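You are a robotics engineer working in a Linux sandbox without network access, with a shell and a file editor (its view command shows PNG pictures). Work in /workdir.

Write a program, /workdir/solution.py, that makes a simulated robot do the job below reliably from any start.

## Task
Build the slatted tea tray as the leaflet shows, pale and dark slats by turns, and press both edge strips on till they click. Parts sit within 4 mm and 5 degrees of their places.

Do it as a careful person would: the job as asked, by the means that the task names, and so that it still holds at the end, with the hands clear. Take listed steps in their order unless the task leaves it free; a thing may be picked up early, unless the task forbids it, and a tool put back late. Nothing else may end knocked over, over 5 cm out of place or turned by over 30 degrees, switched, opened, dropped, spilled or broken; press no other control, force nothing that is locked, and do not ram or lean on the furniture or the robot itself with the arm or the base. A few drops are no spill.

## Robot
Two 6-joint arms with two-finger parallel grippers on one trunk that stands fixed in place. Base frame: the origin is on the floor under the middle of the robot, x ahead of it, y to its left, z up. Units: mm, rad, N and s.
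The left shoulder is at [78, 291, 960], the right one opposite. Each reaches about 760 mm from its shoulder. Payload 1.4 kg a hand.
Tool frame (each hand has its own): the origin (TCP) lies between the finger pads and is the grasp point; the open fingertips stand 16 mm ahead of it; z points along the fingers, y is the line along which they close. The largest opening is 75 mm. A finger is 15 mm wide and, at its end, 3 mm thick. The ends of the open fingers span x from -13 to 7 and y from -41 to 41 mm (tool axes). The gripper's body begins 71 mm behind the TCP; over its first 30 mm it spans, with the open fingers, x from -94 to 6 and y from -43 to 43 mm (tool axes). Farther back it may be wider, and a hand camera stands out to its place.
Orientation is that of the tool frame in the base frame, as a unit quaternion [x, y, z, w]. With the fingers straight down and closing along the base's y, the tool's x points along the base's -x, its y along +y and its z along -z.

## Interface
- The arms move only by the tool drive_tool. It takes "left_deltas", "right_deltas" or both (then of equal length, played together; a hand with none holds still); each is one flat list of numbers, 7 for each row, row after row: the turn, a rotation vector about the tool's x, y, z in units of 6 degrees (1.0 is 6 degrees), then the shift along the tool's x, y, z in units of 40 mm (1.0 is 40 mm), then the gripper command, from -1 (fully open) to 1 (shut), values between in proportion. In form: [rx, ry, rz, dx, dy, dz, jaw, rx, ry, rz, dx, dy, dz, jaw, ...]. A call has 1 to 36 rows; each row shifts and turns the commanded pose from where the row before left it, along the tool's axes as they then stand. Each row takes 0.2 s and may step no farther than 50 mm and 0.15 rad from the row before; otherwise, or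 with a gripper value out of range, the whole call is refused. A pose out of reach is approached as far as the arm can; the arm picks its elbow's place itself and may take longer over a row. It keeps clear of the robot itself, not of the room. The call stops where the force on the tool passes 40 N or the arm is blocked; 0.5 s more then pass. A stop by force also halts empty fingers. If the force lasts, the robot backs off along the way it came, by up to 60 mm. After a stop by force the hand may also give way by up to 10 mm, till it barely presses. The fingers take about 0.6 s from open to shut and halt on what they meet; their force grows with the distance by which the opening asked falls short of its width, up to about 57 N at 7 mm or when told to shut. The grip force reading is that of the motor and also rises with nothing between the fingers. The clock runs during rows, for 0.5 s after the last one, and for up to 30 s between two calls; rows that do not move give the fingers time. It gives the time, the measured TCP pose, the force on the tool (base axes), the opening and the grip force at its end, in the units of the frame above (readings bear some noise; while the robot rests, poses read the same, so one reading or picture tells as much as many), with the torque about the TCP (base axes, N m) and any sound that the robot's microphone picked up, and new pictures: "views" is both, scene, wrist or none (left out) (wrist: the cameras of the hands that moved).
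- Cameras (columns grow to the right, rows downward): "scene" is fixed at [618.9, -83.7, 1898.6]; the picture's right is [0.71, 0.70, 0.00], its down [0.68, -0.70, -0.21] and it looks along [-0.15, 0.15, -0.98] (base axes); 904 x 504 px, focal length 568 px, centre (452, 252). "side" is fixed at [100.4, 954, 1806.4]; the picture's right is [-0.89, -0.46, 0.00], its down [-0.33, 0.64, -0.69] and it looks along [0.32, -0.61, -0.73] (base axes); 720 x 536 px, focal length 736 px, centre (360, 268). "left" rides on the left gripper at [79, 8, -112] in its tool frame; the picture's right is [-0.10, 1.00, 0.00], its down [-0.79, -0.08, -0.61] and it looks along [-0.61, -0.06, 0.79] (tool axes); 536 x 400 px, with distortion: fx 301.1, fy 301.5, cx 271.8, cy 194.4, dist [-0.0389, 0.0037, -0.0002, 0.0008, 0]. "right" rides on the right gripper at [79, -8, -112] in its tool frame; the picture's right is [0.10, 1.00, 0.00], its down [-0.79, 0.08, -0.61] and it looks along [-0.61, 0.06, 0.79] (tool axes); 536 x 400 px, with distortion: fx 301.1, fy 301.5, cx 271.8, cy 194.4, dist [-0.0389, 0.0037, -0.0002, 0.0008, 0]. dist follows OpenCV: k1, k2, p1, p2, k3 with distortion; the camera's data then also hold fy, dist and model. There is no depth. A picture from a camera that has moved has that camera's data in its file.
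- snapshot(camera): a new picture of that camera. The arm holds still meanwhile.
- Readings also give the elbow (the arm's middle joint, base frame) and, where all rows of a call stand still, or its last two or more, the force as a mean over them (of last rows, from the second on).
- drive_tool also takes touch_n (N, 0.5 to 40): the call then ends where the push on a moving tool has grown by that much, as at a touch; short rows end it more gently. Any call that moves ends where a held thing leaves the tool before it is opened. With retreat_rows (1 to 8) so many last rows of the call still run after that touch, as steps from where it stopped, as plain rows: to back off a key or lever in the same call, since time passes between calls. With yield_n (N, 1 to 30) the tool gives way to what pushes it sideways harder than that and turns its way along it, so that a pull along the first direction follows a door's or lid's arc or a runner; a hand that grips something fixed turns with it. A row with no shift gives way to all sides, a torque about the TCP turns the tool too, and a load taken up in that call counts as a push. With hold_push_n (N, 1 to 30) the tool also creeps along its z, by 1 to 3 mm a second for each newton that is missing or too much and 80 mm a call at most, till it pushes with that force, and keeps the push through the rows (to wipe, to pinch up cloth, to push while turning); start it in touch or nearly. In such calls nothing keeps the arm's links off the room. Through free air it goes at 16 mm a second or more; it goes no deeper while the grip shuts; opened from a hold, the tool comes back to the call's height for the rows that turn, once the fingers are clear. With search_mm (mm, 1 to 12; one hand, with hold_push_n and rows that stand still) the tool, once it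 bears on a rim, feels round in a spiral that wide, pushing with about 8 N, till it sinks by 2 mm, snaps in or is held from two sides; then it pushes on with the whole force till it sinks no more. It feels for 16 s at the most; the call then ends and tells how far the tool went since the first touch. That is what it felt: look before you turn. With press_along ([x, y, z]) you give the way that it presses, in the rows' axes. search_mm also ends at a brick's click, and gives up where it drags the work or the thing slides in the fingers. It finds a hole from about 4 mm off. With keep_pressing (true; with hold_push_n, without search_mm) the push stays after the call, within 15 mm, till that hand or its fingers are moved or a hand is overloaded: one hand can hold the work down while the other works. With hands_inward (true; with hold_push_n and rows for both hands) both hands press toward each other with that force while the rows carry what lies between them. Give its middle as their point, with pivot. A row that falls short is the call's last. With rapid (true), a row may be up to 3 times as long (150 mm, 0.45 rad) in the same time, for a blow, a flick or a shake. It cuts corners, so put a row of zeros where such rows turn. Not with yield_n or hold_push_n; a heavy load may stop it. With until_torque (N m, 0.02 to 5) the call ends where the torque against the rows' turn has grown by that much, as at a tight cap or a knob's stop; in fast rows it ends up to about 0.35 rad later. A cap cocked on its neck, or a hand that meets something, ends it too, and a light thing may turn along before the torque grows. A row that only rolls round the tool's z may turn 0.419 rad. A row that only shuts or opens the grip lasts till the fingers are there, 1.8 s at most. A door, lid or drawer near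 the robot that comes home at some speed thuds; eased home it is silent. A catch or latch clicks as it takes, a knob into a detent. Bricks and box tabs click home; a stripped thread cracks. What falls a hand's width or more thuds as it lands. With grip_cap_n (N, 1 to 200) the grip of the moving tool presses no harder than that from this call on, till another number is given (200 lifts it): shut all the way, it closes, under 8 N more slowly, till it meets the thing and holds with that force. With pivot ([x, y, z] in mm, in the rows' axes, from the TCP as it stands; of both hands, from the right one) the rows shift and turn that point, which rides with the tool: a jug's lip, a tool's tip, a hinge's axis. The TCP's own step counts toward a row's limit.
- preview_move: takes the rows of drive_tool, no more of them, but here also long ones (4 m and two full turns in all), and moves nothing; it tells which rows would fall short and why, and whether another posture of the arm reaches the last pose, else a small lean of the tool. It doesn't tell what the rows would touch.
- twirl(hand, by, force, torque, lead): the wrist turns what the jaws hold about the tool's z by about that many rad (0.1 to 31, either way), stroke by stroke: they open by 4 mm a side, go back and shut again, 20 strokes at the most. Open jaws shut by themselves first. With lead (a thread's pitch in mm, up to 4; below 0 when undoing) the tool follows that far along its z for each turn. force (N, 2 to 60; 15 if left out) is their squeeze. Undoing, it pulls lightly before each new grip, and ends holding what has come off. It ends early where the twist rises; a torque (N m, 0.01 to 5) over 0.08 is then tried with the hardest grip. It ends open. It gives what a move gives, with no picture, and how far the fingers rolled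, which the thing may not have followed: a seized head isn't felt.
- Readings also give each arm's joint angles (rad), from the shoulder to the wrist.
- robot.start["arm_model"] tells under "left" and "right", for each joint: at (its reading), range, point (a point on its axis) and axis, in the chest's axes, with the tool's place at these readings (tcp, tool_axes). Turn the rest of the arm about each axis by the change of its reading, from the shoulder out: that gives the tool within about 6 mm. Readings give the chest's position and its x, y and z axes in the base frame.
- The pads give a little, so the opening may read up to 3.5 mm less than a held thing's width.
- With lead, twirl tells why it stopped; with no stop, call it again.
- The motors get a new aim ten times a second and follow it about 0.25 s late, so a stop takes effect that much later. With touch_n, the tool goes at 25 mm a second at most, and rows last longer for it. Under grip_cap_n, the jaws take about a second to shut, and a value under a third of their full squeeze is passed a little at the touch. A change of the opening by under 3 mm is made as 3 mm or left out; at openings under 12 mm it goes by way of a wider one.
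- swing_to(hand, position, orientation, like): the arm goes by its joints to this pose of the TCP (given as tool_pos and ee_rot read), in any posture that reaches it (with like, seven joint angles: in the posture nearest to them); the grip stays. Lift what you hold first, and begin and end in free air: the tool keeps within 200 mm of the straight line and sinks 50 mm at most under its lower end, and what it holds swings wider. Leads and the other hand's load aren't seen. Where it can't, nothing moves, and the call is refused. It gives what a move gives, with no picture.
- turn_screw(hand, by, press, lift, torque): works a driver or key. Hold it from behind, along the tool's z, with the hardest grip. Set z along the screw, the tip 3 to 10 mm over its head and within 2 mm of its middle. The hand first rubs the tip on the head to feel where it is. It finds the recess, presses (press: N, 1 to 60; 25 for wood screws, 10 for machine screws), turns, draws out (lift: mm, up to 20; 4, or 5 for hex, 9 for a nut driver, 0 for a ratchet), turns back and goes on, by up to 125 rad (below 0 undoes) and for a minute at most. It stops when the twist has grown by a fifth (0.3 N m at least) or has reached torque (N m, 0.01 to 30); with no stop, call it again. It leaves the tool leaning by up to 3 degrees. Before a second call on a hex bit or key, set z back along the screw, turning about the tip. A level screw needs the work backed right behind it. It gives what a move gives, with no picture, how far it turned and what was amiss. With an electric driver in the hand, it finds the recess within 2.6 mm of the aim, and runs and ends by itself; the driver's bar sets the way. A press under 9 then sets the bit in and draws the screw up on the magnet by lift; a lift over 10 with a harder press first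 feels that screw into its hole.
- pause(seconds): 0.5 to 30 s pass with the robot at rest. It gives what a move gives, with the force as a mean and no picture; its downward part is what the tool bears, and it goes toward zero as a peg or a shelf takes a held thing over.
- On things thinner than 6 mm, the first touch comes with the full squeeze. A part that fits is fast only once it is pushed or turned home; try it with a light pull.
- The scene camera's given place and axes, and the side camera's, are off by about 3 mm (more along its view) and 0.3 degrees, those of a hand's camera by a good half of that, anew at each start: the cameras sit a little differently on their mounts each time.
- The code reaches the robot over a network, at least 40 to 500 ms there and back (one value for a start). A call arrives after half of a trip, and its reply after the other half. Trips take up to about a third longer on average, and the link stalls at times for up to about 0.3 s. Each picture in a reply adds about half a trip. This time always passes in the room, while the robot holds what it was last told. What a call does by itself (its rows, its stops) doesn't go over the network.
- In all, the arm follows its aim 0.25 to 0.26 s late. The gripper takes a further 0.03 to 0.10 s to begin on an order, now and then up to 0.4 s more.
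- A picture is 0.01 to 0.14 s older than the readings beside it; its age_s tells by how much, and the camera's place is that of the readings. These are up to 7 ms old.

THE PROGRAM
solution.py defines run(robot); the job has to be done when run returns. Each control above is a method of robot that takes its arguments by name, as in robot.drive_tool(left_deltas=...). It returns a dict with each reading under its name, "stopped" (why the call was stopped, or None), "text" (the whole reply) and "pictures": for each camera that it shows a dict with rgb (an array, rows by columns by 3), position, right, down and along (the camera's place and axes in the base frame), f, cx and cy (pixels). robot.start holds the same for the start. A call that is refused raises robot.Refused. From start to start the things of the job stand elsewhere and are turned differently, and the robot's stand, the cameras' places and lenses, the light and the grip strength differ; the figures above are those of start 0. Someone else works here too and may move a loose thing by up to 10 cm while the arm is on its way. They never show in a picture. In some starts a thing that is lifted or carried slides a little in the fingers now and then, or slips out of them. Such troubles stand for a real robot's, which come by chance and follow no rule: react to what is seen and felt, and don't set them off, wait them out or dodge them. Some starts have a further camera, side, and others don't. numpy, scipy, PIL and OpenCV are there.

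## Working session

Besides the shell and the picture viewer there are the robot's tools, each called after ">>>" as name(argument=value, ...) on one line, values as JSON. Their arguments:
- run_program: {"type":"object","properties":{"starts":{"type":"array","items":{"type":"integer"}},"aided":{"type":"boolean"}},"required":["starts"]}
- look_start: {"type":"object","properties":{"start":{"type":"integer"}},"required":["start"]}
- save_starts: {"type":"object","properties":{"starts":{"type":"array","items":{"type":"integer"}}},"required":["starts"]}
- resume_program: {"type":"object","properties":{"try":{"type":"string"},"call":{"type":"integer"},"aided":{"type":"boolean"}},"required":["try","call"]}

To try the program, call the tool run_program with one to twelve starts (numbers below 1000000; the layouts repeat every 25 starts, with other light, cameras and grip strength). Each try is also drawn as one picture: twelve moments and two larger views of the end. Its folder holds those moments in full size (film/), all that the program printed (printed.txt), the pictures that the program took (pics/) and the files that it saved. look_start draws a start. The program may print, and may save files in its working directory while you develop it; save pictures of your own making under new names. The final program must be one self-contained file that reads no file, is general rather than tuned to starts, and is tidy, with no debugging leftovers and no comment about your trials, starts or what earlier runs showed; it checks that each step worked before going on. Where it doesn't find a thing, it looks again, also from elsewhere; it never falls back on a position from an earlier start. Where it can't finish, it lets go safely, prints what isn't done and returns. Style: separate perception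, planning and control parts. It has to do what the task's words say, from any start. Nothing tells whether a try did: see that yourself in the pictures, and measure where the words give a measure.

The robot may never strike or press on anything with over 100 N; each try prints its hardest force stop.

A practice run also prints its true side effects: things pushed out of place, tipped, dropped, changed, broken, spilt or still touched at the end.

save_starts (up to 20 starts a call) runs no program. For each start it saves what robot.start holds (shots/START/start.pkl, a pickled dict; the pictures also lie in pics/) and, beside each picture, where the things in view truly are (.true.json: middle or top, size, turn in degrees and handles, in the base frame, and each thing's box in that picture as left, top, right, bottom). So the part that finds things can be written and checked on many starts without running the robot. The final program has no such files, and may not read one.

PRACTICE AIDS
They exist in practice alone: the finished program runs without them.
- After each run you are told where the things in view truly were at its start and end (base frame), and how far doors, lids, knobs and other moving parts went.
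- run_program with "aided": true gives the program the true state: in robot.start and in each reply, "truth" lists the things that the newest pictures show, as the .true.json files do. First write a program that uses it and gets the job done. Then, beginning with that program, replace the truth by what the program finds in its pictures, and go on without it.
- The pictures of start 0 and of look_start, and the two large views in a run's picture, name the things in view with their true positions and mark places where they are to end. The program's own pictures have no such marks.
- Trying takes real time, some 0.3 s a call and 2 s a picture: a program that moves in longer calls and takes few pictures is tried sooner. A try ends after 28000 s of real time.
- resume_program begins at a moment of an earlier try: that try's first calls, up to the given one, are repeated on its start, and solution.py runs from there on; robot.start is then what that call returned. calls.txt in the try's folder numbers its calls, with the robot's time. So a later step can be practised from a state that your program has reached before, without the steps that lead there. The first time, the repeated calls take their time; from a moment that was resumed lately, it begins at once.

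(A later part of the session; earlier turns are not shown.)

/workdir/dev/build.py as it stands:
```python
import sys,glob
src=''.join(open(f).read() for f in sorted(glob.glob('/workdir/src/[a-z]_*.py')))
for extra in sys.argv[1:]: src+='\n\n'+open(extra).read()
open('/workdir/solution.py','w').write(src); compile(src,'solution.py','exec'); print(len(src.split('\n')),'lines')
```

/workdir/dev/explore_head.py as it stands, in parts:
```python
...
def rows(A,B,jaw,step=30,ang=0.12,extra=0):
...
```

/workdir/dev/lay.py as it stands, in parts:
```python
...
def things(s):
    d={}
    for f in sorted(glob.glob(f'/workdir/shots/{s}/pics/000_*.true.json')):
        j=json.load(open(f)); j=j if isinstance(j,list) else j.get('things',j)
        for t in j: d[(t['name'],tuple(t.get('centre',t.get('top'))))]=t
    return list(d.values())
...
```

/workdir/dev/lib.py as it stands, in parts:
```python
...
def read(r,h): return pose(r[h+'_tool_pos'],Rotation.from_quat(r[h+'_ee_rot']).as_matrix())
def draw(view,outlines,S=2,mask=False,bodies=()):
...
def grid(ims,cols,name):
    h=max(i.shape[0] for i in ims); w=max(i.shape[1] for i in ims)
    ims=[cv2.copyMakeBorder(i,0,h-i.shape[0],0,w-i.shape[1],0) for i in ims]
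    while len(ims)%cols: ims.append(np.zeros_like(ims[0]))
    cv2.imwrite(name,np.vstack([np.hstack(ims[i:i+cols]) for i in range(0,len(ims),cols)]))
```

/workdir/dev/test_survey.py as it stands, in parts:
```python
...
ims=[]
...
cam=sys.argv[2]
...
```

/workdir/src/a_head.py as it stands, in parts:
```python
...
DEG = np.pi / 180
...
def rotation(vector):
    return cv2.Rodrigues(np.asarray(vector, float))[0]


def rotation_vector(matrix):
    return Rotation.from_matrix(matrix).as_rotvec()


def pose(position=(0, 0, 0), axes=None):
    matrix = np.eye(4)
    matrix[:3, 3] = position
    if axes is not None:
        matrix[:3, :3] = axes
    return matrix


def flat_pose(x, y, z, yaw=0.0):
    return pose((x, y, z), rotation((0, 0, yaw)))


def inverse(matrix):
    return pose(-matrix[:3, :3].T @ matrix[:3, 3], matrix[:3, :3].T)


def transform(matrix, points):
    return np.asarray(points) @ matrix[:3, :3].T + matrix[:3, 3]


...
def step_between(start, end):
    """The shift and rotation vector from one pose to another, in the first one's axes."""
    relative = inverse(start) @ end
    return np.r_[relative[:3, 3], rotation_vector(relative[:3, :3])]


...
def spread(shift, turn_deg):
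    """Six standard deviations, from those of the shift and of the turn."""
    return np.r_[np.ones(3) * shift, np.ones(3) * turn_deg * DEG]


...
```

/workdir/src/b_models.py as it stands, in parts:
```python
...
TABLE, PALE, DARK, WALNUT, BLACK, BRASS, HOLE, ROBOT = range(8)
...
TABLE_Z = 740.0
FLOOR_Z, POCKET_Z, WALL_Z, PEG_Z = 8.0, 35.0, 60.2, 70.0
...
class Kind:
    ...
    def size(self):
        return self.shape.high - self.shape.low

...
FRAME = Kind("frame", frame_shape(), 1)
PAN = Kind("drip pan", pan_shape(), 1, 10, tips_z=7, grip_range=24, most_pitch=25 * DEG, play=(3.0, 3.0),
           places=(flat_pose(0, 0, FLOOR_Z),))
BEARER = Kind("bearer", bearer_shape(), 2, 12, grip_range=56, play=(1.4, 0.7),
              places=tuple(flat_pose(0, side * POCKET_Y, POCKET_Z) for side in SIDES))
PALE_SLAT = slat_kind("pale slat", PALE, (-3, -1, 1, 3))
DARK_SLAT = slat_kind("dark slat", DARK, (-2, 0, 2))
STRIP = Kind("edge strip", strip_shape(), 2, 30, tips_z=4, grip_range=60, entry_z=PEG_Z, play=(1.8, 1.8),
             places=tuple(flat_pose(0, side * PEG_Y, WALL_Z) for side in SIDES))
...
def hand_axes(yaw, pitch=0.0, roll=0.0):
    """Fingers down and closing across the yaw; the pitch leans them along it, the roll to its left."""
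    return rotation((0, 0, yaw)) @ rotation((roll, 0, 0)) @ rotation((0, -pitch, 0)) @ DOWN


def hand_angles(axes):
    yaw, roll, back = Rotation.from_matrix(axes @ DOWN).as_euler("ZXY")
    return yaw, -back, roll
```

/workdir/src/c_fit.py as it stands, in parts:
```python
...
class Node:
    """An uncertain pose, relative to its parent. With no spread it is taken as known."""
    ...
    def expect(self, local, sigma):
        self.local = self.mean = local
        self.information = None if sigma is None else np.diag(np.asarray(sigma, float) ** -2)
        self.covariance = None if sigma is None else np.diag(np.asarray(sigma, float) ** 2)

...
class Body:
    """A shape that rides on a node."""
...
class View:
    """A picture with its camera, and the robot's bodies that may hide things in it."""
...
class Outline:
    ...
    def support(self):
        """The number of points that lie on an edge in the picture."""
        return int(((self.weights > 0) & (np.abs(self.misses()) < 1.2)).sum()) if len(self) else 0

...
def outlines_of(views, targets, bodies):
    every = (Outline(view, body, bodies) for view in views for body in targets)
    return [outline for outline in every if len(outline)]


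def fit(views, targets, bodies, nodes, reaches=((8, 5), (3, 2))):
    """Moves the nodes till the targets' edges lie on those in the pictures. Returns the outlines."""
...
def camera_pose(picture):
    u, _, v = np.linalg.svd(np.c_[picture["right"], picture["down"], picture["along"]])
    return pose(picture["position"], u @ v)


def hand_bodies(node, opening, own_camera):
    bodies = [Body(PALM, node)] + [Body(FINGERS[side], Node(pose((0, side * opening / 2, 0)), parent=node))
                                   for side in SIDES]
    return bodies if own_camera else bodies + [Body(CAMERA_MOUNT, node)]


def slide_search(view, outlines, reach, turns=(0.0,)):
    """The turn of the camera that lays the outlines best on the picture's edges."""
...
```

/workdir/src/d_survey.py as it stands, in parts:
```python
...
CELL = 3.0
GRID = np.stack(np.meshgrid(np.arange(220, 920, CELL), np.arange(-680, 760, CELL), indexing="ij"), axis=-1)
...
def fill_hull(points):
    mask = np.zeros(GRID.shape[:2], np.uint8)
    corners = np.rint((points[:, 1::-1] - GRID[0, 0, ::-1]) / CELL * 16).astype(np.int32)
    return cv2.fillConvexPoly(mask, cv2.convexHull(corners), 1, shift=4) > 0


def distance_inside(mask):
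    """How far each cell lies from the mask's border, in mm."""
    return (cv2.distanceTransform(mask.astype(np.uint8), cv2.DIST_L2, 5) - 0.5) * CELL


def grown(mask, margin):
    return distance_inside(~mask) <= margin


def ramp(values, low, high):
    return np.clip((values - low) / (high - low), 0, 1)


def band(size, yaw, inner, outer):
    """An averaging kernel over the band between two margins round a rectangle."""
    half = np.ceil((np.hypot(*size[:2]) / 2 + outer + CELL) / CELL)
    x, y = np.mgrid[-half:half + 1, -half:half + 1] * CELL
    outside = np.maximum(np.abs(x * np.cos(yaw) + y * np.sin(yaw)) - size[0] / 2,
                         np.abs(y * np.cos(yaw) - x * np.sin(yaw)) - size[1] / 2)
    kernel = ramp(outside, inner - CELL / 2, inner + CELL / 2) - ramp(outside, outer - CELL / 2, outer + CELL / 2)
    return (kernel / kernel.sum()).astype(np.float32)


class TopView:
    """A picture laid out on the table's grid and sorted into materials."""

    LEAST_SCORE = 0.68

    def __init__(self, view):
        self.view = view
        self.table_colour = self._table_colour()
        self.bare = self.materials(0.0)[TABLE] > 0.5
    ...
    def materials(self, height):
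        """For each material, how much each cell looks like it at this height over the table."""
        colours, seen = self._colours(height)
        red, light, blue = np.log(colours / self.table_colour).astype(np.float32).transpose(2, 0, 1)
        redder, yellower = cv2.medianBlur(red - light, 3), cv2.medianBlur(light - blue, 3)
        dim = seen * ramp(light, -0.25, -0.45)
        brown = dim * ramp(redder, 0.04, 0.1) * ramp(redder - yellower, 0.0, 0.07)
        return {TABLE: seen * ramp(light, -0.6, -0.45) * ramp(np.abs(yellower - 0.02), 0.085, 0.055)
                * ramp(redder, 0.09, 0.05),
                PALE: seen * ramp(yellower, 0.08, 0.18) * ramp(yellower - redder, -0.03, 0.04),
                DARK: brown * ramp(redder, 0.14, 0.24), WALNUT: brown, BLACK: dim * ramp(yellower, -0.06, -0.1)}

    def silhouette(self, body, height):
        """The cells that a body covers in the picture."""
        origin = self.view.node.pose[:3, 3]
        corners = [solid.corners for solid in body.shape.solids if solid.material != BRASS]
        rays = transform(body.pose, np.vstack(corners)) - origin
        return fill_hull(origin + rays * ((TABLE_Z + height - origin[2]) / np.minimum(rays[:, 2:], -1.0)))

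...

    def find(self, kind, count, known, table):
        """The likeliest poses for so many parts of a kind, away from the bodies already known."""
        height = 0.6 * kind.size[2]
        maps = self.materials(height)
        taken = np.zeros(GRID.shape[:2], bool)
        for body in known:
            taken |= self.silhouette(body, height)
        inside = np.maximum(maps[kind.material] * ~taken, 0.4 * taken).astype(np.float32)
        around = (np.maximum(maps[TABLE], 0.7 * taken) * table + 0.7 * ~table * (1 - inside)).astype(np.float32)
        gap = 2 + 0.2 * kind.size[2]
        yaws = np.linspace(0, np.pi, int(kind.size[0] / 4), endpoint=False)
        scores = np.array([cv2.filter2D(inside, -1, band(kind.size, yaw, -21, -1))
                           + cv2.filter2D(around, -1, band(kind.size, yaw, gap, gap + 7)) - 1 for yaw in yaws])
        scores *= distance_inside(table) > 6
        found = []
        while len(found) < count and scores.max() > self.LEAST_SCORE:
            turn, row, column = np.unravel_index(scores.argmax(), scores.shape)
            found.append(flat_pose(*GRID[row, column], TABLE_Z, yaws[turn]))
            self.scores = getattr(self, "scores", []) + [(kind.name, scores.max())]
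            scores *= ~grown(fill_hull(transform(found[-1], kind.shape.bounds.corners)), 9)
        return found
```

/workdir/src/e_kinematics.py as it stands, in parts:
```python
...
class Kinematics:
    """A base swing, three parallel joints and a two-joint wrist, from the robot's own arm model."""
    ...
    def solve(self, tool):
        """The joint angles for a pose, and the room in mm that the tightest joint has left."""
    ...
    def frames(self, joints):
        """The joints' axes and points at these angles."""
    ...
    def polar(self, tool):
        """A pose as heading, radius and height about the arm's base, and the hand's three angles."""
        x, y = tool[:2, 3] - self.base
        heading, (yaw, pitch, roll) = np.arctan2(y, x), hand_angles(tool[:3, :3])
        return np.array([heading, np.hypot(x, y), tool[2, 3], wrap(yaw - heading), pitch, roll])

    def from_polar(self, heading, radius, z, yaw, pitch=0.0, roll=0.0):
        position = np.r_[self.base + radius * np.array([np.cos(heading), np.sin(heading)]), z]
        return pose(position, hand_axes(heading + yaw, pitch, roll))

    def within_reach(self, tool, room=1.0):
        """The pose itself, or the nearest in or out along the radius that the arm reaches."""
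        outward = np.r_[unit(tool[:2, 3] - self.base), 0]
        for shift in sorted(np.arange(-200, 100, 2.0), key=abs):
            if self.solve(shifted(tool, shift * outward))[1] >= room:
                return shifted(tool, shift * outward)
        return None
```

View /workdir/a.png

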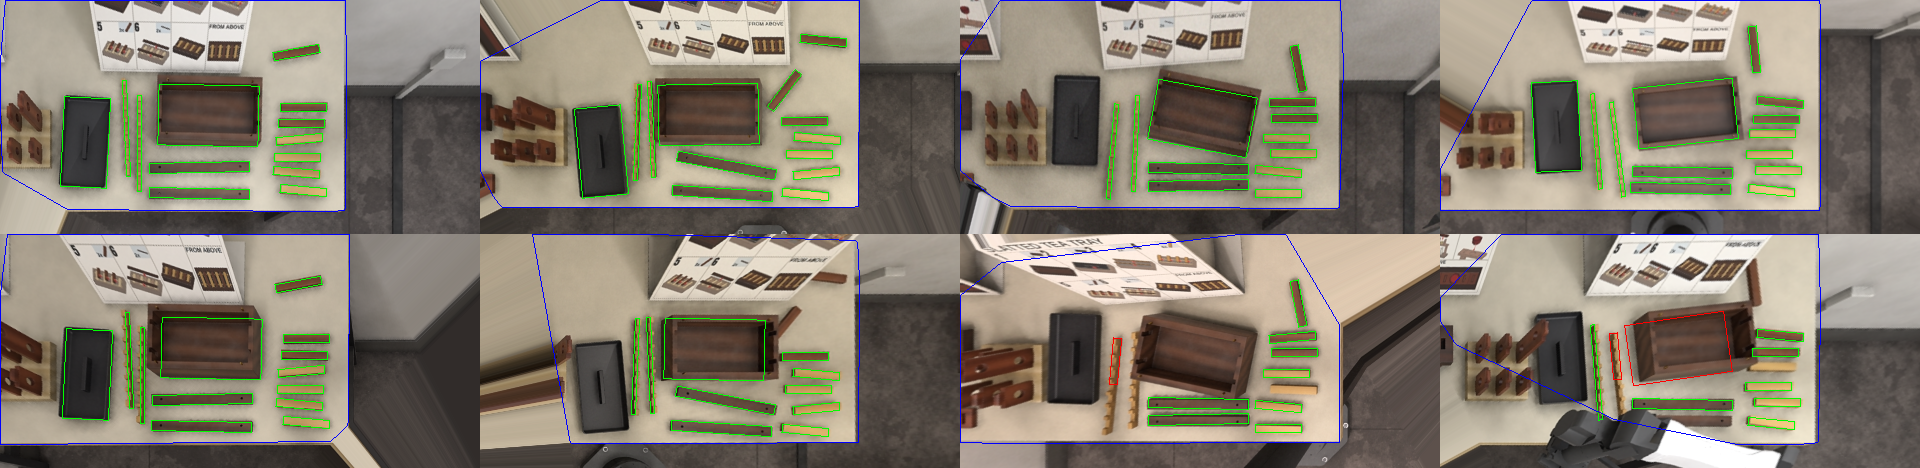

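```bash
cd /workdir; python3 - <<'E'
s=open('src/d_survey.py').read()
a=s.index("def band("); b=s.index("class TopView")
s=s[:a]+'''def template(size, yaw, smear):
    """Averaging kernels for a rectangle's inside, surround and ends. Its height smears it sideways."""
    half = np.ceil((np.hypot(*size[:2]) / 2 + np.linalg.norm(smear) + 20) / CELL)
    cells = np.dstack(np.mgrid[-half:half + 1, -half:half + 1]) * CELL
    beyond = np.array([np.abs((cells + share * smear) @ rotation((0, 0, yaw))[:2, :2]) - size[:2] / 2
                       for share in (-0.5, 0, 0.5)])
    outside = beyond.max(axis=-1).min(axis=0)
    kernels = (ramp(outside, 0.5, -2.5) * ramp(outside, -30, -27), ramp(outside, 1.5, 4.5) * ramp(outside, 11, 8),
               ramp(outside, 4, 7) * ramp(outside, 20, 17) * ramp(beyond[1, ..., 1], 0.5, -2.5))
    return [(kernel / kernel.sum()).astype(np.float32) for kernel in kernels]


'''+s[b:]
s=s.replace("BLACK: dim * ramp(yellower, -0.06, -0.1)}","\n                BLACK: dim * ramp(yellower, 0.0, -0.05) * ramp(redder, 0.06, 0.02)}").replace("brown, \n","brown,\n")
a=s.index("    def find(self")
s=s[:a]+'''    def find(self, kind, count, known, table):
        """The likeliest poses for so many parts of a kind, away from the bodies already known."""
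        height = min(kind.size[2], WALL_Z)
        maps = self.materials(height / 2)
        taken = np.zeros(GRID.shape[:2], bool)
        for body in known:
            taken |= self.silhouette(body, height / 2)
        alike = (maps[kind.material] * ~taken).astype(np.float32)
        inside = alike + np.float32(0.4) * taken
        around = (np.maximum(maps[TABLE], 0.7 * taken) * table + 0.7 * ~table * (1 - inside)).astype(np.float32)
        sight = np.array([520, 30, TABLE_Z]) - self.view.node.pose[:3, 3]
        smear = sight[:2] / sight[2] * height * (height > 30)
        yaws = np.linspace(0, np.pi, int(kind.size[0] / 4), endpoint=False)
        scores = np.array([sum(weight * cv2.filter2D(image, -1, kernel) for weight, image, kernel in
                               zip((1, 1, -0.6), (inside, around, alike * table), template(kind.size, yaw, smear))) - 1
                           for yaw in yaws])
        scores *= distance_inside(table) > 6
        found = []
        while len(found) < count and scores.max() > self.LEAST_SCORE:
            turn, row, column = np.unravel_index(scores.argmax(), scores.shape)
            found.append(flat_pose(*GRID[row, column], TABLE_Z, yaws[turn]))
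            self.scores = getattr(self, "scores", []) + [(kind.name, scores.max())]
            scores *= ~grown(fill_hull(transform(found[-1], kind.shape.bounds.corners)), 9)
        return found
'''
open('src/d_survey.py','w').write(s)
E
python3 dev/test_survey.py park side;python3 dev/test_survey.py park scene
cat > dev/tourfit.py <<'E'
exec(open('/workdir/dev/lib.py').read())
sys.path.insert(0,'/workdir/dev'); from lay import things
NAME={'tea tray frame':FRAME,'notched bearer':BEARER,'drip pan':PAN,'edge strip':STRIP,'pale slat':PALE_SLAT,'dark slat':DARK_SLAT}
out={}; ims=[]
for s in (5,22,8,14):
    L=pickle.load(open(f'/workdir/runs/007_start{s}/log.pkl','rb')); d=L[0][2]
    parts=[Body(NAME[t['name']].shape,Node(flat_pose(*t['centre'][:2],TABLE_Z,t['yaw']*DEG))) for t in things(s) if t['name'] in NAME]
    P0=[p.node.local for p in parts]
    K={h:Kinematics(d['arm_model'][h],np.array(d['chest position'])) for h in ('left','right')}
    for h,T,r in L[3:]:
        R=read(r,h); mount=inverse(read(d,h))@camera_pose(d['pictures'][h]); p=r['pictures'][h]; R=camera_pose(p)@inverse(mount)
        prev=[e for e in out.get((s,h),[]) if e[3]>0.6]
        guess=R
        if prev:
            q=K[h].solve(R)[0]; e=min(prev,key=lambda e:np.linalg.norm(e[0]-q)); hd=rotation((0,0,K[h].polar(R)[0]-K[h].polar(e[1])[0]))
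            guess=pose(R[:3,3]+hd@(e[2][:3,3]-e[1][:3,3]),hd@e[2][:3,:3]@e[1][:3,:3].T@hd.T@R[:3,:3])
        tool=Node(guess,spread(12,3)); cam=Node(mount,parent=tool); v=View(p,cam,hand_bodies(tool,37.5,True))
        for b,P in zip(parts,P0): b.node.expect(P,spread((.4,.4,.02),(.02,.02,.35)))
        t0=time.time()
        turn=slide_search(v,outlines_of([v],parts,parts),(7 if prev else 10)*DEG,np.arange(-4,4.1,2)*DEG)
        tool.local=cam.pose@turn@inverse(mount); t1=time.time()
        O=fit([v],parts,parts,[tool]+[b.node for b in parts],((12,8),(6,4),(3,2)))
        sup=sum(o.support() for o in O)/sum(len(o) for o in O)
        dp=tool.pose[:3,3]-R[:3,3]; dr=rotation_vector(tool.pose[:3,:3]@R[:3,:3].T)/DEG; H=rotation((0,0,-K[h].polar(R)[0]))
        if s in (5,8) or sup<0.7: print(s,h[0],R[:3,3].round(),(np.array(hand_angles(R[:3,:3]))/DEG).round(),'sup %.2f n %d'%(sup,sum(len(o) for o in O)),(H@dp).round(1),(H@dr).round(1),'%.1f %.1f'%(t1-t0,time.time()-t1))
        out.setdefault((s,h),[]).append((K[h].solve(R)[0],R,tool.pose,sup,np.sqrt(np.diag(tool.covariance))))
        if sup<0.7: ims.append(draw(v,O,1))
pickle.dump(out,open('/workdir/dev/tour.pkl','wb')); grid(ims[:8],4,'/workdir/a.png')
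E
python3 dev/tourfit.py
```

```text
5  | fram 60 30x | drip 63 | edge 93 93 45x | bear 53 47 32x | pale 95 93 88 86 57x | dark 85 83 79 38x 4.8s
22  | fram 63 30x | drip 60 | edge 96 96 38x | bear 64 64 36x | pale 88 85 83 83 56x | dark 65 37x 35x 35x 4.8s
8  | fram 50 30x | drip 31 | edge 72 72 46x | bear 50 35x 32x | pale 85 83 81 71x 71 | dark 90 82 76 37x 4.8s
14  | fram 67 | drip 54 | edge 87 35x 24x | bear 54x 44x 33x | pale 79 78 78 62 58x | dark 49 44 38x 32x 5.0s
5  | fram 78 36x | drip 93 24x | edge 95 95 49x | bear 93 90 32x | pale 94 93 90 89 34x | dark 93 88 87 37x 4.8s
22  | fram 76 28x | drip 82 24x | edge 98 96 47x | bear 79 74 34x | pale 96 95 95 92 37x | dark 91 90 89 38x 4.8s
8  | fram 92 49x | drip 76 25x | edge 96 95 48x | bear 97 87 35x | pale 93 91 86 85 34x | dark 90 87 83 40x 4.6s
14  | fram 77 29x | drip 89 25x | edge 91 88 48x | bear 91 90 32x | pale 91 89 87 86 34x | dark 90 88 88 35x 4.6s
5 l [399. 236. 932.] [-29.   5.  -0.] sup 0.85 n 1775 [-1.2  4.9 -1.9] [-1.1  2.9  0.6] 0.7 0.3
5 l [403. 303. 882.] [-90.  15.   0.] sup 0.90 n 934 [ 0.9 -1.6 -2.9] [-1.5  2.7  0.5] 0.3 0.2
5 l [353. 134. 812.] [-90.  15.   0.] sup 0.86 n 464 [-1.8  8.5 -4.2] [-1.   3.   0.5] 0.3 0.2
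5 l [422. 134. 811.] [-90.  20.   0.] sup 0.89 n 583 [-1.2  4.8 -3.9] [-1.1  3.2  0.3] 0.3 0.2
5 l [451. 134. 863.] [-90.  20.   0.] sup 0.85 n 748 [-1.3  5.6 -3.6] [-1.1  3.1  0.2] 0.4 0.2
5 l [500. 183. 861.] [-90.  25.   0.] sup 0.97 n 858 [ 0.1  3.4 -3.3] [-1.5  3.   0.3] 0.4 0.2
5 l [432. 183. 858.] [-0. 20. -0.] sup 0.92 n 1439 [-2.7  7.5 -5.6] [-1.2  3.1  0.2] 0.4 0.3
5 l [430. 232. 881.] [-45.   1.  -0.] sup 0.81 n 1059 [ 0.4  3.8 -2.1] [-1.1  2.8  0.5] 0.4 0.3
5 l [479. 353. 848.] [-0. 15. -0.] sup 0.67 n 690 [ 1.6  1.6 -2.8] [-2.1  3.8 -0.7] 0.3 0.2
5 l [479. 462. 850.] [ 0. 15.  0.] sup 0.87 n 812 [-0.8 -4.4 -5.2] [-1.9  3.   0.2] 0.3 0.2
5 l [420. 383. 879.] [-59.   0.  -0.] sup 0.85 n 1070 [ 0.3 -0.8 -4.3] [-1.7  2.8  0.7] 0.5 0.4
5 l [402. 305. 878.] [-90.  15.  -0.] sup 0.91 n 920 [ 0.6 -0.1 -2.8] [-1.5  2.7  0.8] 0.4 0.3
5 r [400. -17. 933.] [30.  5.  0.] sup 0.93 n 1843 [ -4.6 -12.1  -4.3] [-2.   4.5  0.5] 0.8 0.4
5 r [ 399. -147.  878.] [90. 15.  1.] sup 0.79 n 995 [-3.4 -3.6 -3.7] [-2.2  4.2  0.4] 0.5 0.4
5 r [ 351. -146.  809.] [90. 15.  0.] sup 0.78 n 661 [-1.6 -9.6 -3.5] [-1.7  4.5  0.4] 0.4 0.3
5 r [ 448. -146.  811.] [90. 20. -0.] sup 0.84 n 970 [-1.3 -4.5 -3.6] [-1.6  4.5  0.6] 0.5 0.4
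5 r [ 537. -146.  810.] [90. 25. -0.] sup 0.85 n 899 [-1.8 -2.2 -4.5] [-1.5  4.5  0.6] 0.5 0.4
5 r [431.  33. 861.] [ 0. 20.  0.] sup 0.94 n 1218 [ -5.3 -14.6  -7.9] [-2.1  5.1  0.3] 0.4 0.2
5 r [423. 123. 871.] [ 0. 26.  1.] sup 0.91 n 1269 [-26.3 -17.7 -32.2] [-2.5  9.2  0.5] 0.4 0.3
5 r [426.  32. 873.] [45.  8. -0.] sup 0.86 n 1070 [ -8.4 -11.9  -7.9] [-2.1  4.3  0.6] 0.4 0.3
5 r [ 600. -165.  828.] [ 0. 40. -0.] sup 0.91 n 393 [ -0.7  -1.6 -10.7] [-2.2  4.9 -0.3] 0.2 0.1
5 r [ 640. -149.  828.] [ 80.  14. -35.] sup 0.73 n 418 [ -2.8  -3.9 -14. ] [-1.4  3.8 -0.5] 0.3 0.2
5 r [ 737. -166.  832.] [ 80.  15. -55.] sup 0.94 n 117 [  1.6  -0.7 -18. ] [-0.9  4.4  0.4] 0.1 0.1
5 r [ 402. -147.  878.] [90. 15. -0.] sup 0.78 n 1027 [-3.5 -5.2 -3.8] [-2.2  4.2  0.1] 0.5 0.4
22 l [479. 280. 848.] [-0. 15.  0.] sup 0.68 n 871 [-2.7 -0.7  5.2] [-1.5 -3.   1.4] 0.4 0.2
8 l [398. 133. 934.] [-29.   5.  -0.] sup 0.78 n 1613 [ 4.8  2.3 -1.3] [ 2.2 -0.6 -5.4] 0.8 0.3
8 l [401. 200. 880.] [-89.  15.  -0.] sup 0.84 n 953 [ 7.7 -4.9 -1.3] [ 1.7 -2.1 -5.6] 0.4 0.3
8 l [350.  35. 811.] [-90.  15.  -0.] sup 0.84 n 597 [ 9.3  0.3 -2. ] [ 2.3 -1.7 -5.3] 0.3 0.2
8 l [420.  31. 813.] [-90.  20.   0.] sup 0.85 n 545 [ 7.9 -1.  -1.1] [ 2.4 -1.9 -5.4] 0.3 0.2
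8 l [449.  31. 862.] [-90.  20.   0.] sup 0.82 n 1015 [ 8.7 -2.8 -1.3] [ 2.3 -2.  -5.4] 0.4 0.2
8 l [501.  82. 861.] [-89.  25.   0.] sup 0.95 n 879 [ 8.3 -3.9 -1.5] [ 2.3 -2.4 -5.2] 0.4 0.2
8 l [432.  82. 860.] [ 0. 20. -0.] sup 0.93 n 1234 [ 2.4  4.5 -1.9] [ 3.   0.5 -5. ] 0.4 0.2
8 l [428. 130. 882.] [-44.   0.  -0.] sup 0.67 n 906 [ 6.9 -1.2 -2.2] [ 1.6 -0.7 -5.8] 0.4 0.3
8 l [479. 250. 849.] [-0. 15. -0.] sup 0.55 n 750 [ 3.6  2.  -0.7] [ 2.5 -0.1 -5.6] 0.3 0.2
8 l [480. 361. 851.] [ 0. 15.  0.] sup 0.79 n 838 [ 4.1  0.8 -1.7] [ 2.6 -0.8 -5.4] 0.3 0.1
8 l [421. 281. 878.] [-59.   0.   0.] sup 0.75 n 949 [ 9.5 -2.2  0.1] [ 1.5 -0.5 -6. ] 0.4 0.3
8 l [401. 203. 880.] [-89.  15.  -0.] sup 0.83 n 983 [ 7.6 -2.8 -1.2] [ 1.7 -2.1 -5.3] 0.4 0.3
8 r [ 400. -120.  933.] [29.  5.  0.] sup 0.90 n 1991 [ 0.9 -3.4 -1.7] [-1.3  1.3  1.3] 0.8 0.4
8 r [ 401. -248.  881.] [90. 15. -0.] sup 0.79 n 1177 [-1.1  2.3 -1.7] [-1.4  0.4  1.5] 0.4 0.4
8 r [ 349. -249.  810.] [90. 15.  0.] sup 0.81 n 661 [ 0.1 -0.4 -1.5] [-1.3  0.7  1.2] 0.4 0.3
8 r [ 447. -248.  812.] [90. 20. -0.] sup 0.83 n 1114 [-0.1  2.3 -1.4] [-1.5  0.5  1.4] 0.4 0.4
8 r [ 541. -246.  813.] [90. 25. -0.] sup 0.82 n 953 [ 0.1  3.1 -1.8] [-1.2  0.4  1.4] 0.5 0.4
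8 r [428. -69. 857.] [ 0. 20. -0.] sup 0.92 n 1205 [ 1.  -4.9 -3.6] [-1.5  1.8  1. ] 0.4 0.2
8 r [426.  33. 862.] [-0. 25.  0.] sup 0.93 n 1193 [ 0.8 -6.7 -5. ] [-1.6  1.9  1.1] 0.4 0.2
8 r [429. -67. 881.] [45.  0.  0.] sup 0.83 n 1092 [ 1.3 -1.6 -2.7] [-1.3  1.3  1.6] 0.4 0.3
8 r [ 601. -265.  832.] [ 0. 40.  0.] sup 0.84 n 389 [ 0.8  2.7 -1.6] [-2.2  1.7  0.3] 0.2 0.1
8 r [ 638. -249.  827.] [ 80.  15. -35.] sup 0.67 n 463 [-0.4  0.  -3.5] [-1.8  0.9  0.2] 0.3 0.2
8 r [ 739. -267.  830.] [ 80.  15. -55.] sup 0.93 n 163 [ 3.2  2.4 -5.3] [-1.2  1.4  0.5] 0.1 0.1
8 r [ 402. -246.  880.] [90. 15.  0.] sup 0.79 n 1199 [-1.   0.2 -2.2] [-1.4  0.4  1.2] 0.4 0.3
14 l [479. 237. 850.] [-0. 15. -0.] sup 0.64 n 851 [ 1.4 -1.9  6.5] [ 0.9 -5.7  1.1] 0.4 0.2
14 r [ 401. -262.  879.] [89. 15. -0.] sup 0.70 n 1256 [ 1.3 -3.  -0.9] [ 0.5  2.5 -0.5] 0.4 0.3
```

```bash
cd /workdir; cat > /tmp/t.py <<'E'
exec(open('/workdir/dev/lib.py').read())
L=pickle.load(open('/workdir/runs/007_start5/log.pkl','rb')); d=L[0][2]
for h,T,r in L[20:23]:
    mount=inverse(read(d,h))@camera_pose(d['pictures'][h]); R=camera_pose(r['pictures'][h])@inverse(mount)
    print(T[:3,3],read(r,h)[:3,3],R[:3,3],r[h+'_joint angles'],r[h+'_wrist_force'],r['pictures'][h]['age_s'],[l for l in r['text'].split('\n') if not l.startswith(('left_','right_','chest'))])
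out=pickle.load(open('/workdir/dev/tour.pkl','rb'))
def feats(k,q,R,prevq,use):
    A,P=k.frames(q); p=R[:3,3]; J=np.vstack([np.cross(A,p-P).T,A.T/DEG]); F=[]
    I=np.eye(3); Z=np.zeros((3,3))
    if 'j' in use: F.append(J*2*DEG)
    if 'b' in use: F.append(np.vstack([I,Z])*8)
    if 'B' in use: F.append(np.vstack([np.cross(I,p-P[0]).T,I/DEG])*1*DEG)
    if 't' in use: F.append(np.vstack([R[:3,:3],Z])*8)
    if 'T' in use: F.append(np.vstack([Z,R[:3,:3]])*2)
    if 'g' in use:
        c=p-R[:3,2]*130; tau=np.cross(A,c-P)[:,2]/400; F.append(J*tau*1*DEG)
    if 's' in use: F.append(J*(q-np.array([0,0.7,1.2,1,1.57,0]))*0.7*DEG)
    if 'h' in use: F.append(J*np.tanh((q-prevq)/0.02)*0.2*DEG)
    return np.hstack(F)
for use in ('jb','jt','jbt','jbtBT','jbtg','jbts','jbth','jbtsh','jbtBTsh','jbtBTgsh'):
    E=[]
    for (s,h),D in out.items():
        d=pickle.load(open(f'/workdir/shots/{s}/start.pkl','rb')); k=Kinematics(d['arm_model'][h],np.array(d['chest position']))
        F=[];Y=[];H=[]
        for i,(q,R,T,sup,sg) in enumerate(D):
            if i==0 or sup<0.7 or (s,h,i)==(5,'right',6): continue
            F.append(feats(k,q,R,D[i-1][0],use)); Y.append(np.r_[T[:3,3]-R[:3,3],rotation_vector(T[:3,:3]@R[:3,:3].T)/DEG]); H.append(rotation((0,0,-k.polar(R)[0])))
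        W=1/np.array([1,1,.7,.3,.3,.3])
        for i in range(len(F)):
            A=np.vstack([F[j]*W[:,None] for j in range(len(F)) if j!=i]); y=np.concatenate([Y[j]*W for j in range(len(F)) if j!=i])
            w=np.linalg.solve(A.T@A+np.eye(A.shape[1]),A.T@y); e=Y[i]-F[i]@w; E.append(np.r_[H[i]@e[:3],H[i]@e[3:]])
        if use=='jbtsh' and s in(5,8): print(s,h,w[:6]*2,w[6:9]*8,w[9:12]*8,w[12:18]*.7,w[18:]*.2)
    print(use,np.sqrt(np.mean(np.square(E),0)),np.abs(E).max(0))
E
python3 /tmp/t.py
```

```text
[430.  33. 860.] [431.7  32.8 860.5] [431.38  32.94 860.8 ] [0.75, 0.845, 0.0, 1.094, 0.941, 1.803, 0.719] [-7.2, -8.6, -1.0] 0.025 ['t: 76.6', "right joints allow a turn about the tool's z of: [1.222, -2.793]"]
[419.61 120.84 860.  ] [423.5 122.3 863.8] [423.31 123.28 871.05] [0.901, 1.197, 0.0, 0.426, 1.222, 1.902, 0.852] [-5.3, -6.9, -0.1] 0.017 ['t: 78.3', "right joints allow a turn about the tool's z of: [1.047, 0.0]"]
[403.24   8.92 880.  ] [426.3  31.4 871.3] [426.37  32.21 872.59] [0.74, 1.126, 0.0, 0.52, 1.368, 1.571, -0.044] [7.3, 7.9, -2.4] 0.024 ['t: 82.2', "right joints allow a turn about the tool's z of: [2.094, -2.094]"]
jb [1.59 1.94 1.35 0.32 0.32 0.3 ] [4.39 6.05 4.76 0.94 1.29 1.51]
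jt [2.24 3.79 1.86 0.34 0.38 0.33] [ 6.59 15.42  6.02  1.22  1.42  1.79]
jbt [1.38 1.93 1.26 0.31 0.33 0.3 ] [5.63 7.85 4.9  0.93 1.27 1.58]
jbtBT [1.34 1.65 0.81 0.3  0.31 0.25] [4.81 6.09 2.82 0.96 1.4  1.23]
jbtg [1.36 1.83 1.37 0.31 0.3  0.3 ] [5.83 7.92 5.41 0.9  1.1  1.58]
jbts [1.34 1.51 1.21 0.29 0.29 0.31] [4.64 6.01 4.42 0.84 1.   1.62]
jbth [1.26 1.46 1.32 0.32 0.32 0.28] [4.09 6.1  3.58 0.88 1.24 1.57]
5 left [-0.5  -0.21  0.35  2.78 -1.46  0.05] [12.24  1.2  -4.38] [-0.82  1.77 -0.41] [-0.28  0.25 -0.09 -0.57 -0.6   0.07] [-0.14  0.    0.02  0.04  0.02 -0.12]
5 right [ 0.85  1.14 -0.88  4.08  1.73 -0.4 ] [13.18 -2.6  -0.9 ] [-2.46  1.47 -0.34] [-0.71 -0.5  -0.72 -0.42 -0.03 -0.28] [-0.11 -0.03  0.19  0.06 -0.03 -0.03]
8 left [ 0.69 -0.01 -0.05 -0.48  1.43 -5.26] [-0.68 -2.62 -4.6 ] [-3.31  1.48 -2.12] [-0.24  0.18  0.14 -0.02  0.32  0.07] [-0.05 -0.02 -0.05  0.01  0.07 -0.01]
8 right [ 0.06 -0.61  1.66  0.26  1.14 -1.44] [7.27 3.49 3.63] [-0.31  1.53  4.08] [ 0.13 -0.54 -0.8  -0.41 -0.11 -0.07] [-0.16  0.13  0.1  -0.07 -0.07 -0.04]
jbtsh [1.21 1.22 1.31 0.3  0.29 0.31] [4.13 3.52 3.25 0.83 1.01 1.58]
jbtBTsh [1.17 1.13 0.96 0.28 0.25 0.24] [3.53 4.22 3.56 0.99 0.98 1.05]
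jbtBTgsh [1.17 1.14 0.99 0.28 0.24 0.24] [3.74 4.04 3.56 1.   0.95 1.08]
```

```bash
cd /workdir; sed -n 38,48p runs/007_start5/calls.txt | tr '\n' ';'; cat > dev/x1.py <<'E'
def read(r,h): return pose(r[h+'_tool_pos'],Rotation.from_quat(r[h+'_ee_rot']).as_matrix())
def run(robot):
    import pickle
    np.set_printoptions(precision=2,suppress=True,linewidth=200)
    r=robot.start; h='right'
    K=Kinematics(r['arm_model'][h],np.array(r['chest position'])); cmd=[read(r,h)]; log=[r]
    def show(r,T): print(r['t'],T[:3,3],np.array(r[h+'_tool_pos']),K.solve(T)[0],np.array(r[h+'_joint angles'])[[0,1,3,4,5,6]],r['stopped'])
    def go(T,room):
        T=K.within_reach(T,room)
        a,b=K.polar(cmd[0]),K.polar(T); d=np.abs(b-a)
        n=int(np.ceil(max(np.linalg.norm([d[0]*600,d[1],d[2]])/35,(d[0]+d[3:].sum())/0.12,1))); rows=[]
        for u in np.arange(1,n+1)/n:
            P=K.within_reach(K.from_polar(*(a+u*(b-a))))
            s=step_between(cmd[0],P); rows.append(list(s[3:]/(6*DEG))+list(s[:3]/40)+[0]); cmd[0]=P
        print('rows',n); show(robot.drive_tool(right_deltas=[float(v) for v in np.ravel(rows)],views='none'),T)
        for k in range(2): show(robot.pause(seconds=0.5),T)
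        log.append(robot.drive_tool(right_deltas=[0]*7,views='wrist'))
    P=lambda x,y,z,yaw,p=0,r=0:pose((x,y,z),hand_axes(yaw*DEG,p*DEG,r*DEG))
    go(P(330,-300,980,0),3); go(P(430,33,860,0,20),3); go(P(430,133,860,0,25),3); go(P(430,33,880,45,0),3); go(P(430,33,860,0,20),3); go(P(430,133,860,0,25),8); go(P(430,33,880,45,0),8)
    pickle.dump(log,open('log.pkl','wb'))
E
python3 dev/build.py dev/x1.py
```

```text
38 68.0 s snapshot;39 69.6 s drive_tool;40 69.8 s snapshot;41 71.3 s drive_tool;42 71.6 s snapshot;43 76.6 s drive_tool;44 76.8 s snapshot;45 78.3 s drive_tool;46 78.5 s snapshot;47 82.2 s drive_tool;48 82.5 s snapshot;809 lines
```

>>> resume_program(try="runs/007_start5", call=1)

```text
start 5: the program ran to its end; ended at 49 s after 28 calls; force stops 0; side effects: none; picture: runs/008_start5/film.png
truly, at the start (base frame, mm): tea tray frame middle [578.0, 133.0, 775.0], turned -91.0 degrees; drip pan middle [495.0, 497.0, 751.0], turned -4.0 degrees; notched bearer middle [541.0, 377.0, 750.0], turned 3.0 degrees; notched bearer middle [493.0, 337.0, 750.0], turned -1.0 degrees; pale slat middle [352.0, -155.0, 746.0], turned -94.0 degrees; dark slat middle [555.0, -150.0, 746.0], turned -92.0 degrees; pale slat middle [408.0, -135.0, 746.0], turned -94.0 degrees; dark slat middle [604.0, -156.0, 746.0], turned -89.0 degrees; pale slat middle [452.0, -137.0, 746.0], turned -91.0 degrees; dark slat middle [768.0, -133.0, 746.0], turned 100.0 degrees; pale slat middle [507.0, -143.0, 746.0], turned -86.0 degrees; edge strip middle [343.0, 157.0, 746.0], turned -90.0 degrees; edge strip middle [423.0, 156.0, 746.0], turned -90.0 degrees
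truly, at the end (base frame, mm): tea tray frame middle [578.0, 133.0, 775.0], turned -91.0 degrees; drip pan middle [495.0, 497.0, 751.0], turned -4.0 degrees; notched bearer middle [541.0, 377.0, 750.0], turned 3.0 degrees; notched bearer middle [493.0, 337.0, 750.0], turned -1.0 degrees; pale slat middle [352.0, -155.0, 746.0], turned -94.0 degrees; dark slat middle [555.0, -150.0, 746.0], turned -92.0 degrees; pale slat middle [408.0, -135.0, 746.0], turned -94.0 degrees; dark slat middle [604.0, -156.0, 746.0], turned -89.0 degrees; pale slat middle [452.0, -137.0, 746.0], turned -91.0 degrees; dark slat middle [768.0, -133.0, 746.0], turned 100.0 degrees; pale slat middle [507.0, -143.0, 746.0], turned -86.0 degrees; edge strip middle [343.0, 157.0, 746.0], turned -90.0 degrees; edge strip middle [423.0, 156.0, 746.0], turned -90.0 degrees; short upright middle [457.0, 630.0, 790.0], turned -90.0 degrees; short upright middle [457.0, 690.0, 790.0], turned -90.0 degrees; short upright middle [457.0, 750.0, 790.0], turned -90.0 degrees
1.57 -0.  ] [-0.01  0.15  1.66  1.33  1.57 -0.  ] None
9.2 [ 330. -300.  980.] [ 329.6 -301.7  980.2] [-0.    0.16  1.65  1.33  1.57 -0.  ] [-0.01  0.15  1.66  1.33  1.57 -0.01] None
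10.4 [ 330. -300.  980.] [ 329.7 -301.7  980.2] [-0.    0.16  1.65  1.33  1.57 -0.  ] [-0.01  0.15  1.66  1.33  1.57 -0.01] None
rows 16
15.4 [430.  33. 860.] [430.5  31.5 862.4] [0.75 0.84 1.1  0.94 1.81 0.72] [0.75 0.83 1.11 0.94 1.8  0.72] None
16.6 [430.  33. 860.] [430.   32.  862.7] [0.75 0.84 1.1  0.94 1.81 0.72] [0.75 0.83 1.11 0.94 1.8  0.72] None
17.8 [430.  33. 860.] [430.   32.  862.7] [0.75 0.84 1.1  0.94 1.81 0.72] [0.75 0.83 1.11 0.94 1.8  0.72] None
rows 3
20.2 [419.61 120.84 860.  ] [423.7 119.6 864.7] [0.91 1.19 0.46 1.21 1.91 0.86] [0.9  1.17 0.48 1.19 1.9  0.85] None
21.4 [419.61 120.84 860.  ] [420.5 117.6 858.7] [0.91 1.19 0.46 1.21 1.91 0.86] [0.9  1.18 0.48 1.21 1.9  0.85] None
22.6 [419.61 120.84 860.  ] [420.9 118.1 859.5] [0.91 1.19 0.46 1.21 1.91 0.86] [0.9  1.18 0.48 1.21 1.9  0.85] None
rows 13
26.9 [403.24   8.92 880.  ] [426.9  33.  877.1] [ 0.74  1.11  0.52  1.51  1.57 -0.05] [ 0.74  1.11  0.53  1.36  1.58 -0.04] None
28.2 [403.24   8.92 880.  ] [426.7  33.4 876.9] [ 0.74  1.11  0.52  1.51  1.57 -0.05] [ 0.74  1.11  0.53  1.36  1.57 -0.04] None
29.4 [403.24   8.92 880.  ] [426.8  33.4 876.9] [ 0.74  1.11  0.52  1.51  1.57 -0.05] [ 0.74  1.11  0.53  1.36  1.57 -0.04] None
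rows 10
33.1 [430.  33. 860.] [429.7  31.7 857.8] [0.75 0.84 1.1  0.94 1.81 0.72] [0.75 0.85 1.09 0.95 1.81 0.72] None
34.3 [430.  33. 860.] [429.9  31.6 857.7] [0.75 0.84 1.1  0.94 1.81 0.72] [0.75 0.85 1.09 0.95 1.81 0.72] None
35.5 [430.  33. 860.] [429.9  31.6 857.7] [0.75 0.84 1.1  0.94 1.81 0.72] [0.75 0.85 1.09 0.95 1.81 0.72] None
rows 3
38.1 [415.71 116.27 860.  ] [415.7 114.4 858.7] [0.91 1.11 0.61 1.14 1.91 0.86] [0.9  1.1  0.64 1.12 1.9  0.85] None
39.4 [415.71 116.27 860.  ] [416.6 116.2 861.8] [0.91 1.11 0.61 1.14 1.91 0.86] [0.9  1.1  0.63 1.13 1.9  0.85] None
40.6 [415.71 116.27 860.  ] [416.6 116.2 861.8] [0.91 1.11 0.61 1.14 1.91 0.86] [0.9  1.1  0.63 1.13 1.9  0.85] None
rows 13
45.0 [400.27   6.24 880.  ] [412.2  17.4 879.3] [ 0.74  1.07  0.61  1.46  1.57 -0.05] [ 0.74  1.06  0.61  1.4   1.58 -0.04] None
46.2 [400.27   6.24 880.  ] [412.9  17.9 880.2] [ 0.74  1.07  0.61  1.46  1.57 -0.05] [ 0.74  1.06  0.61  1.39  1.58 -0.04] None
47.4 [400.27   6.24 880.  ] [413.   17.9 880.2] [ 0.74  1.07  0.61  1.46  1.57 -0.05] [ 0.74  1.06  0.61  1.39  1.58 -0.04] None
```

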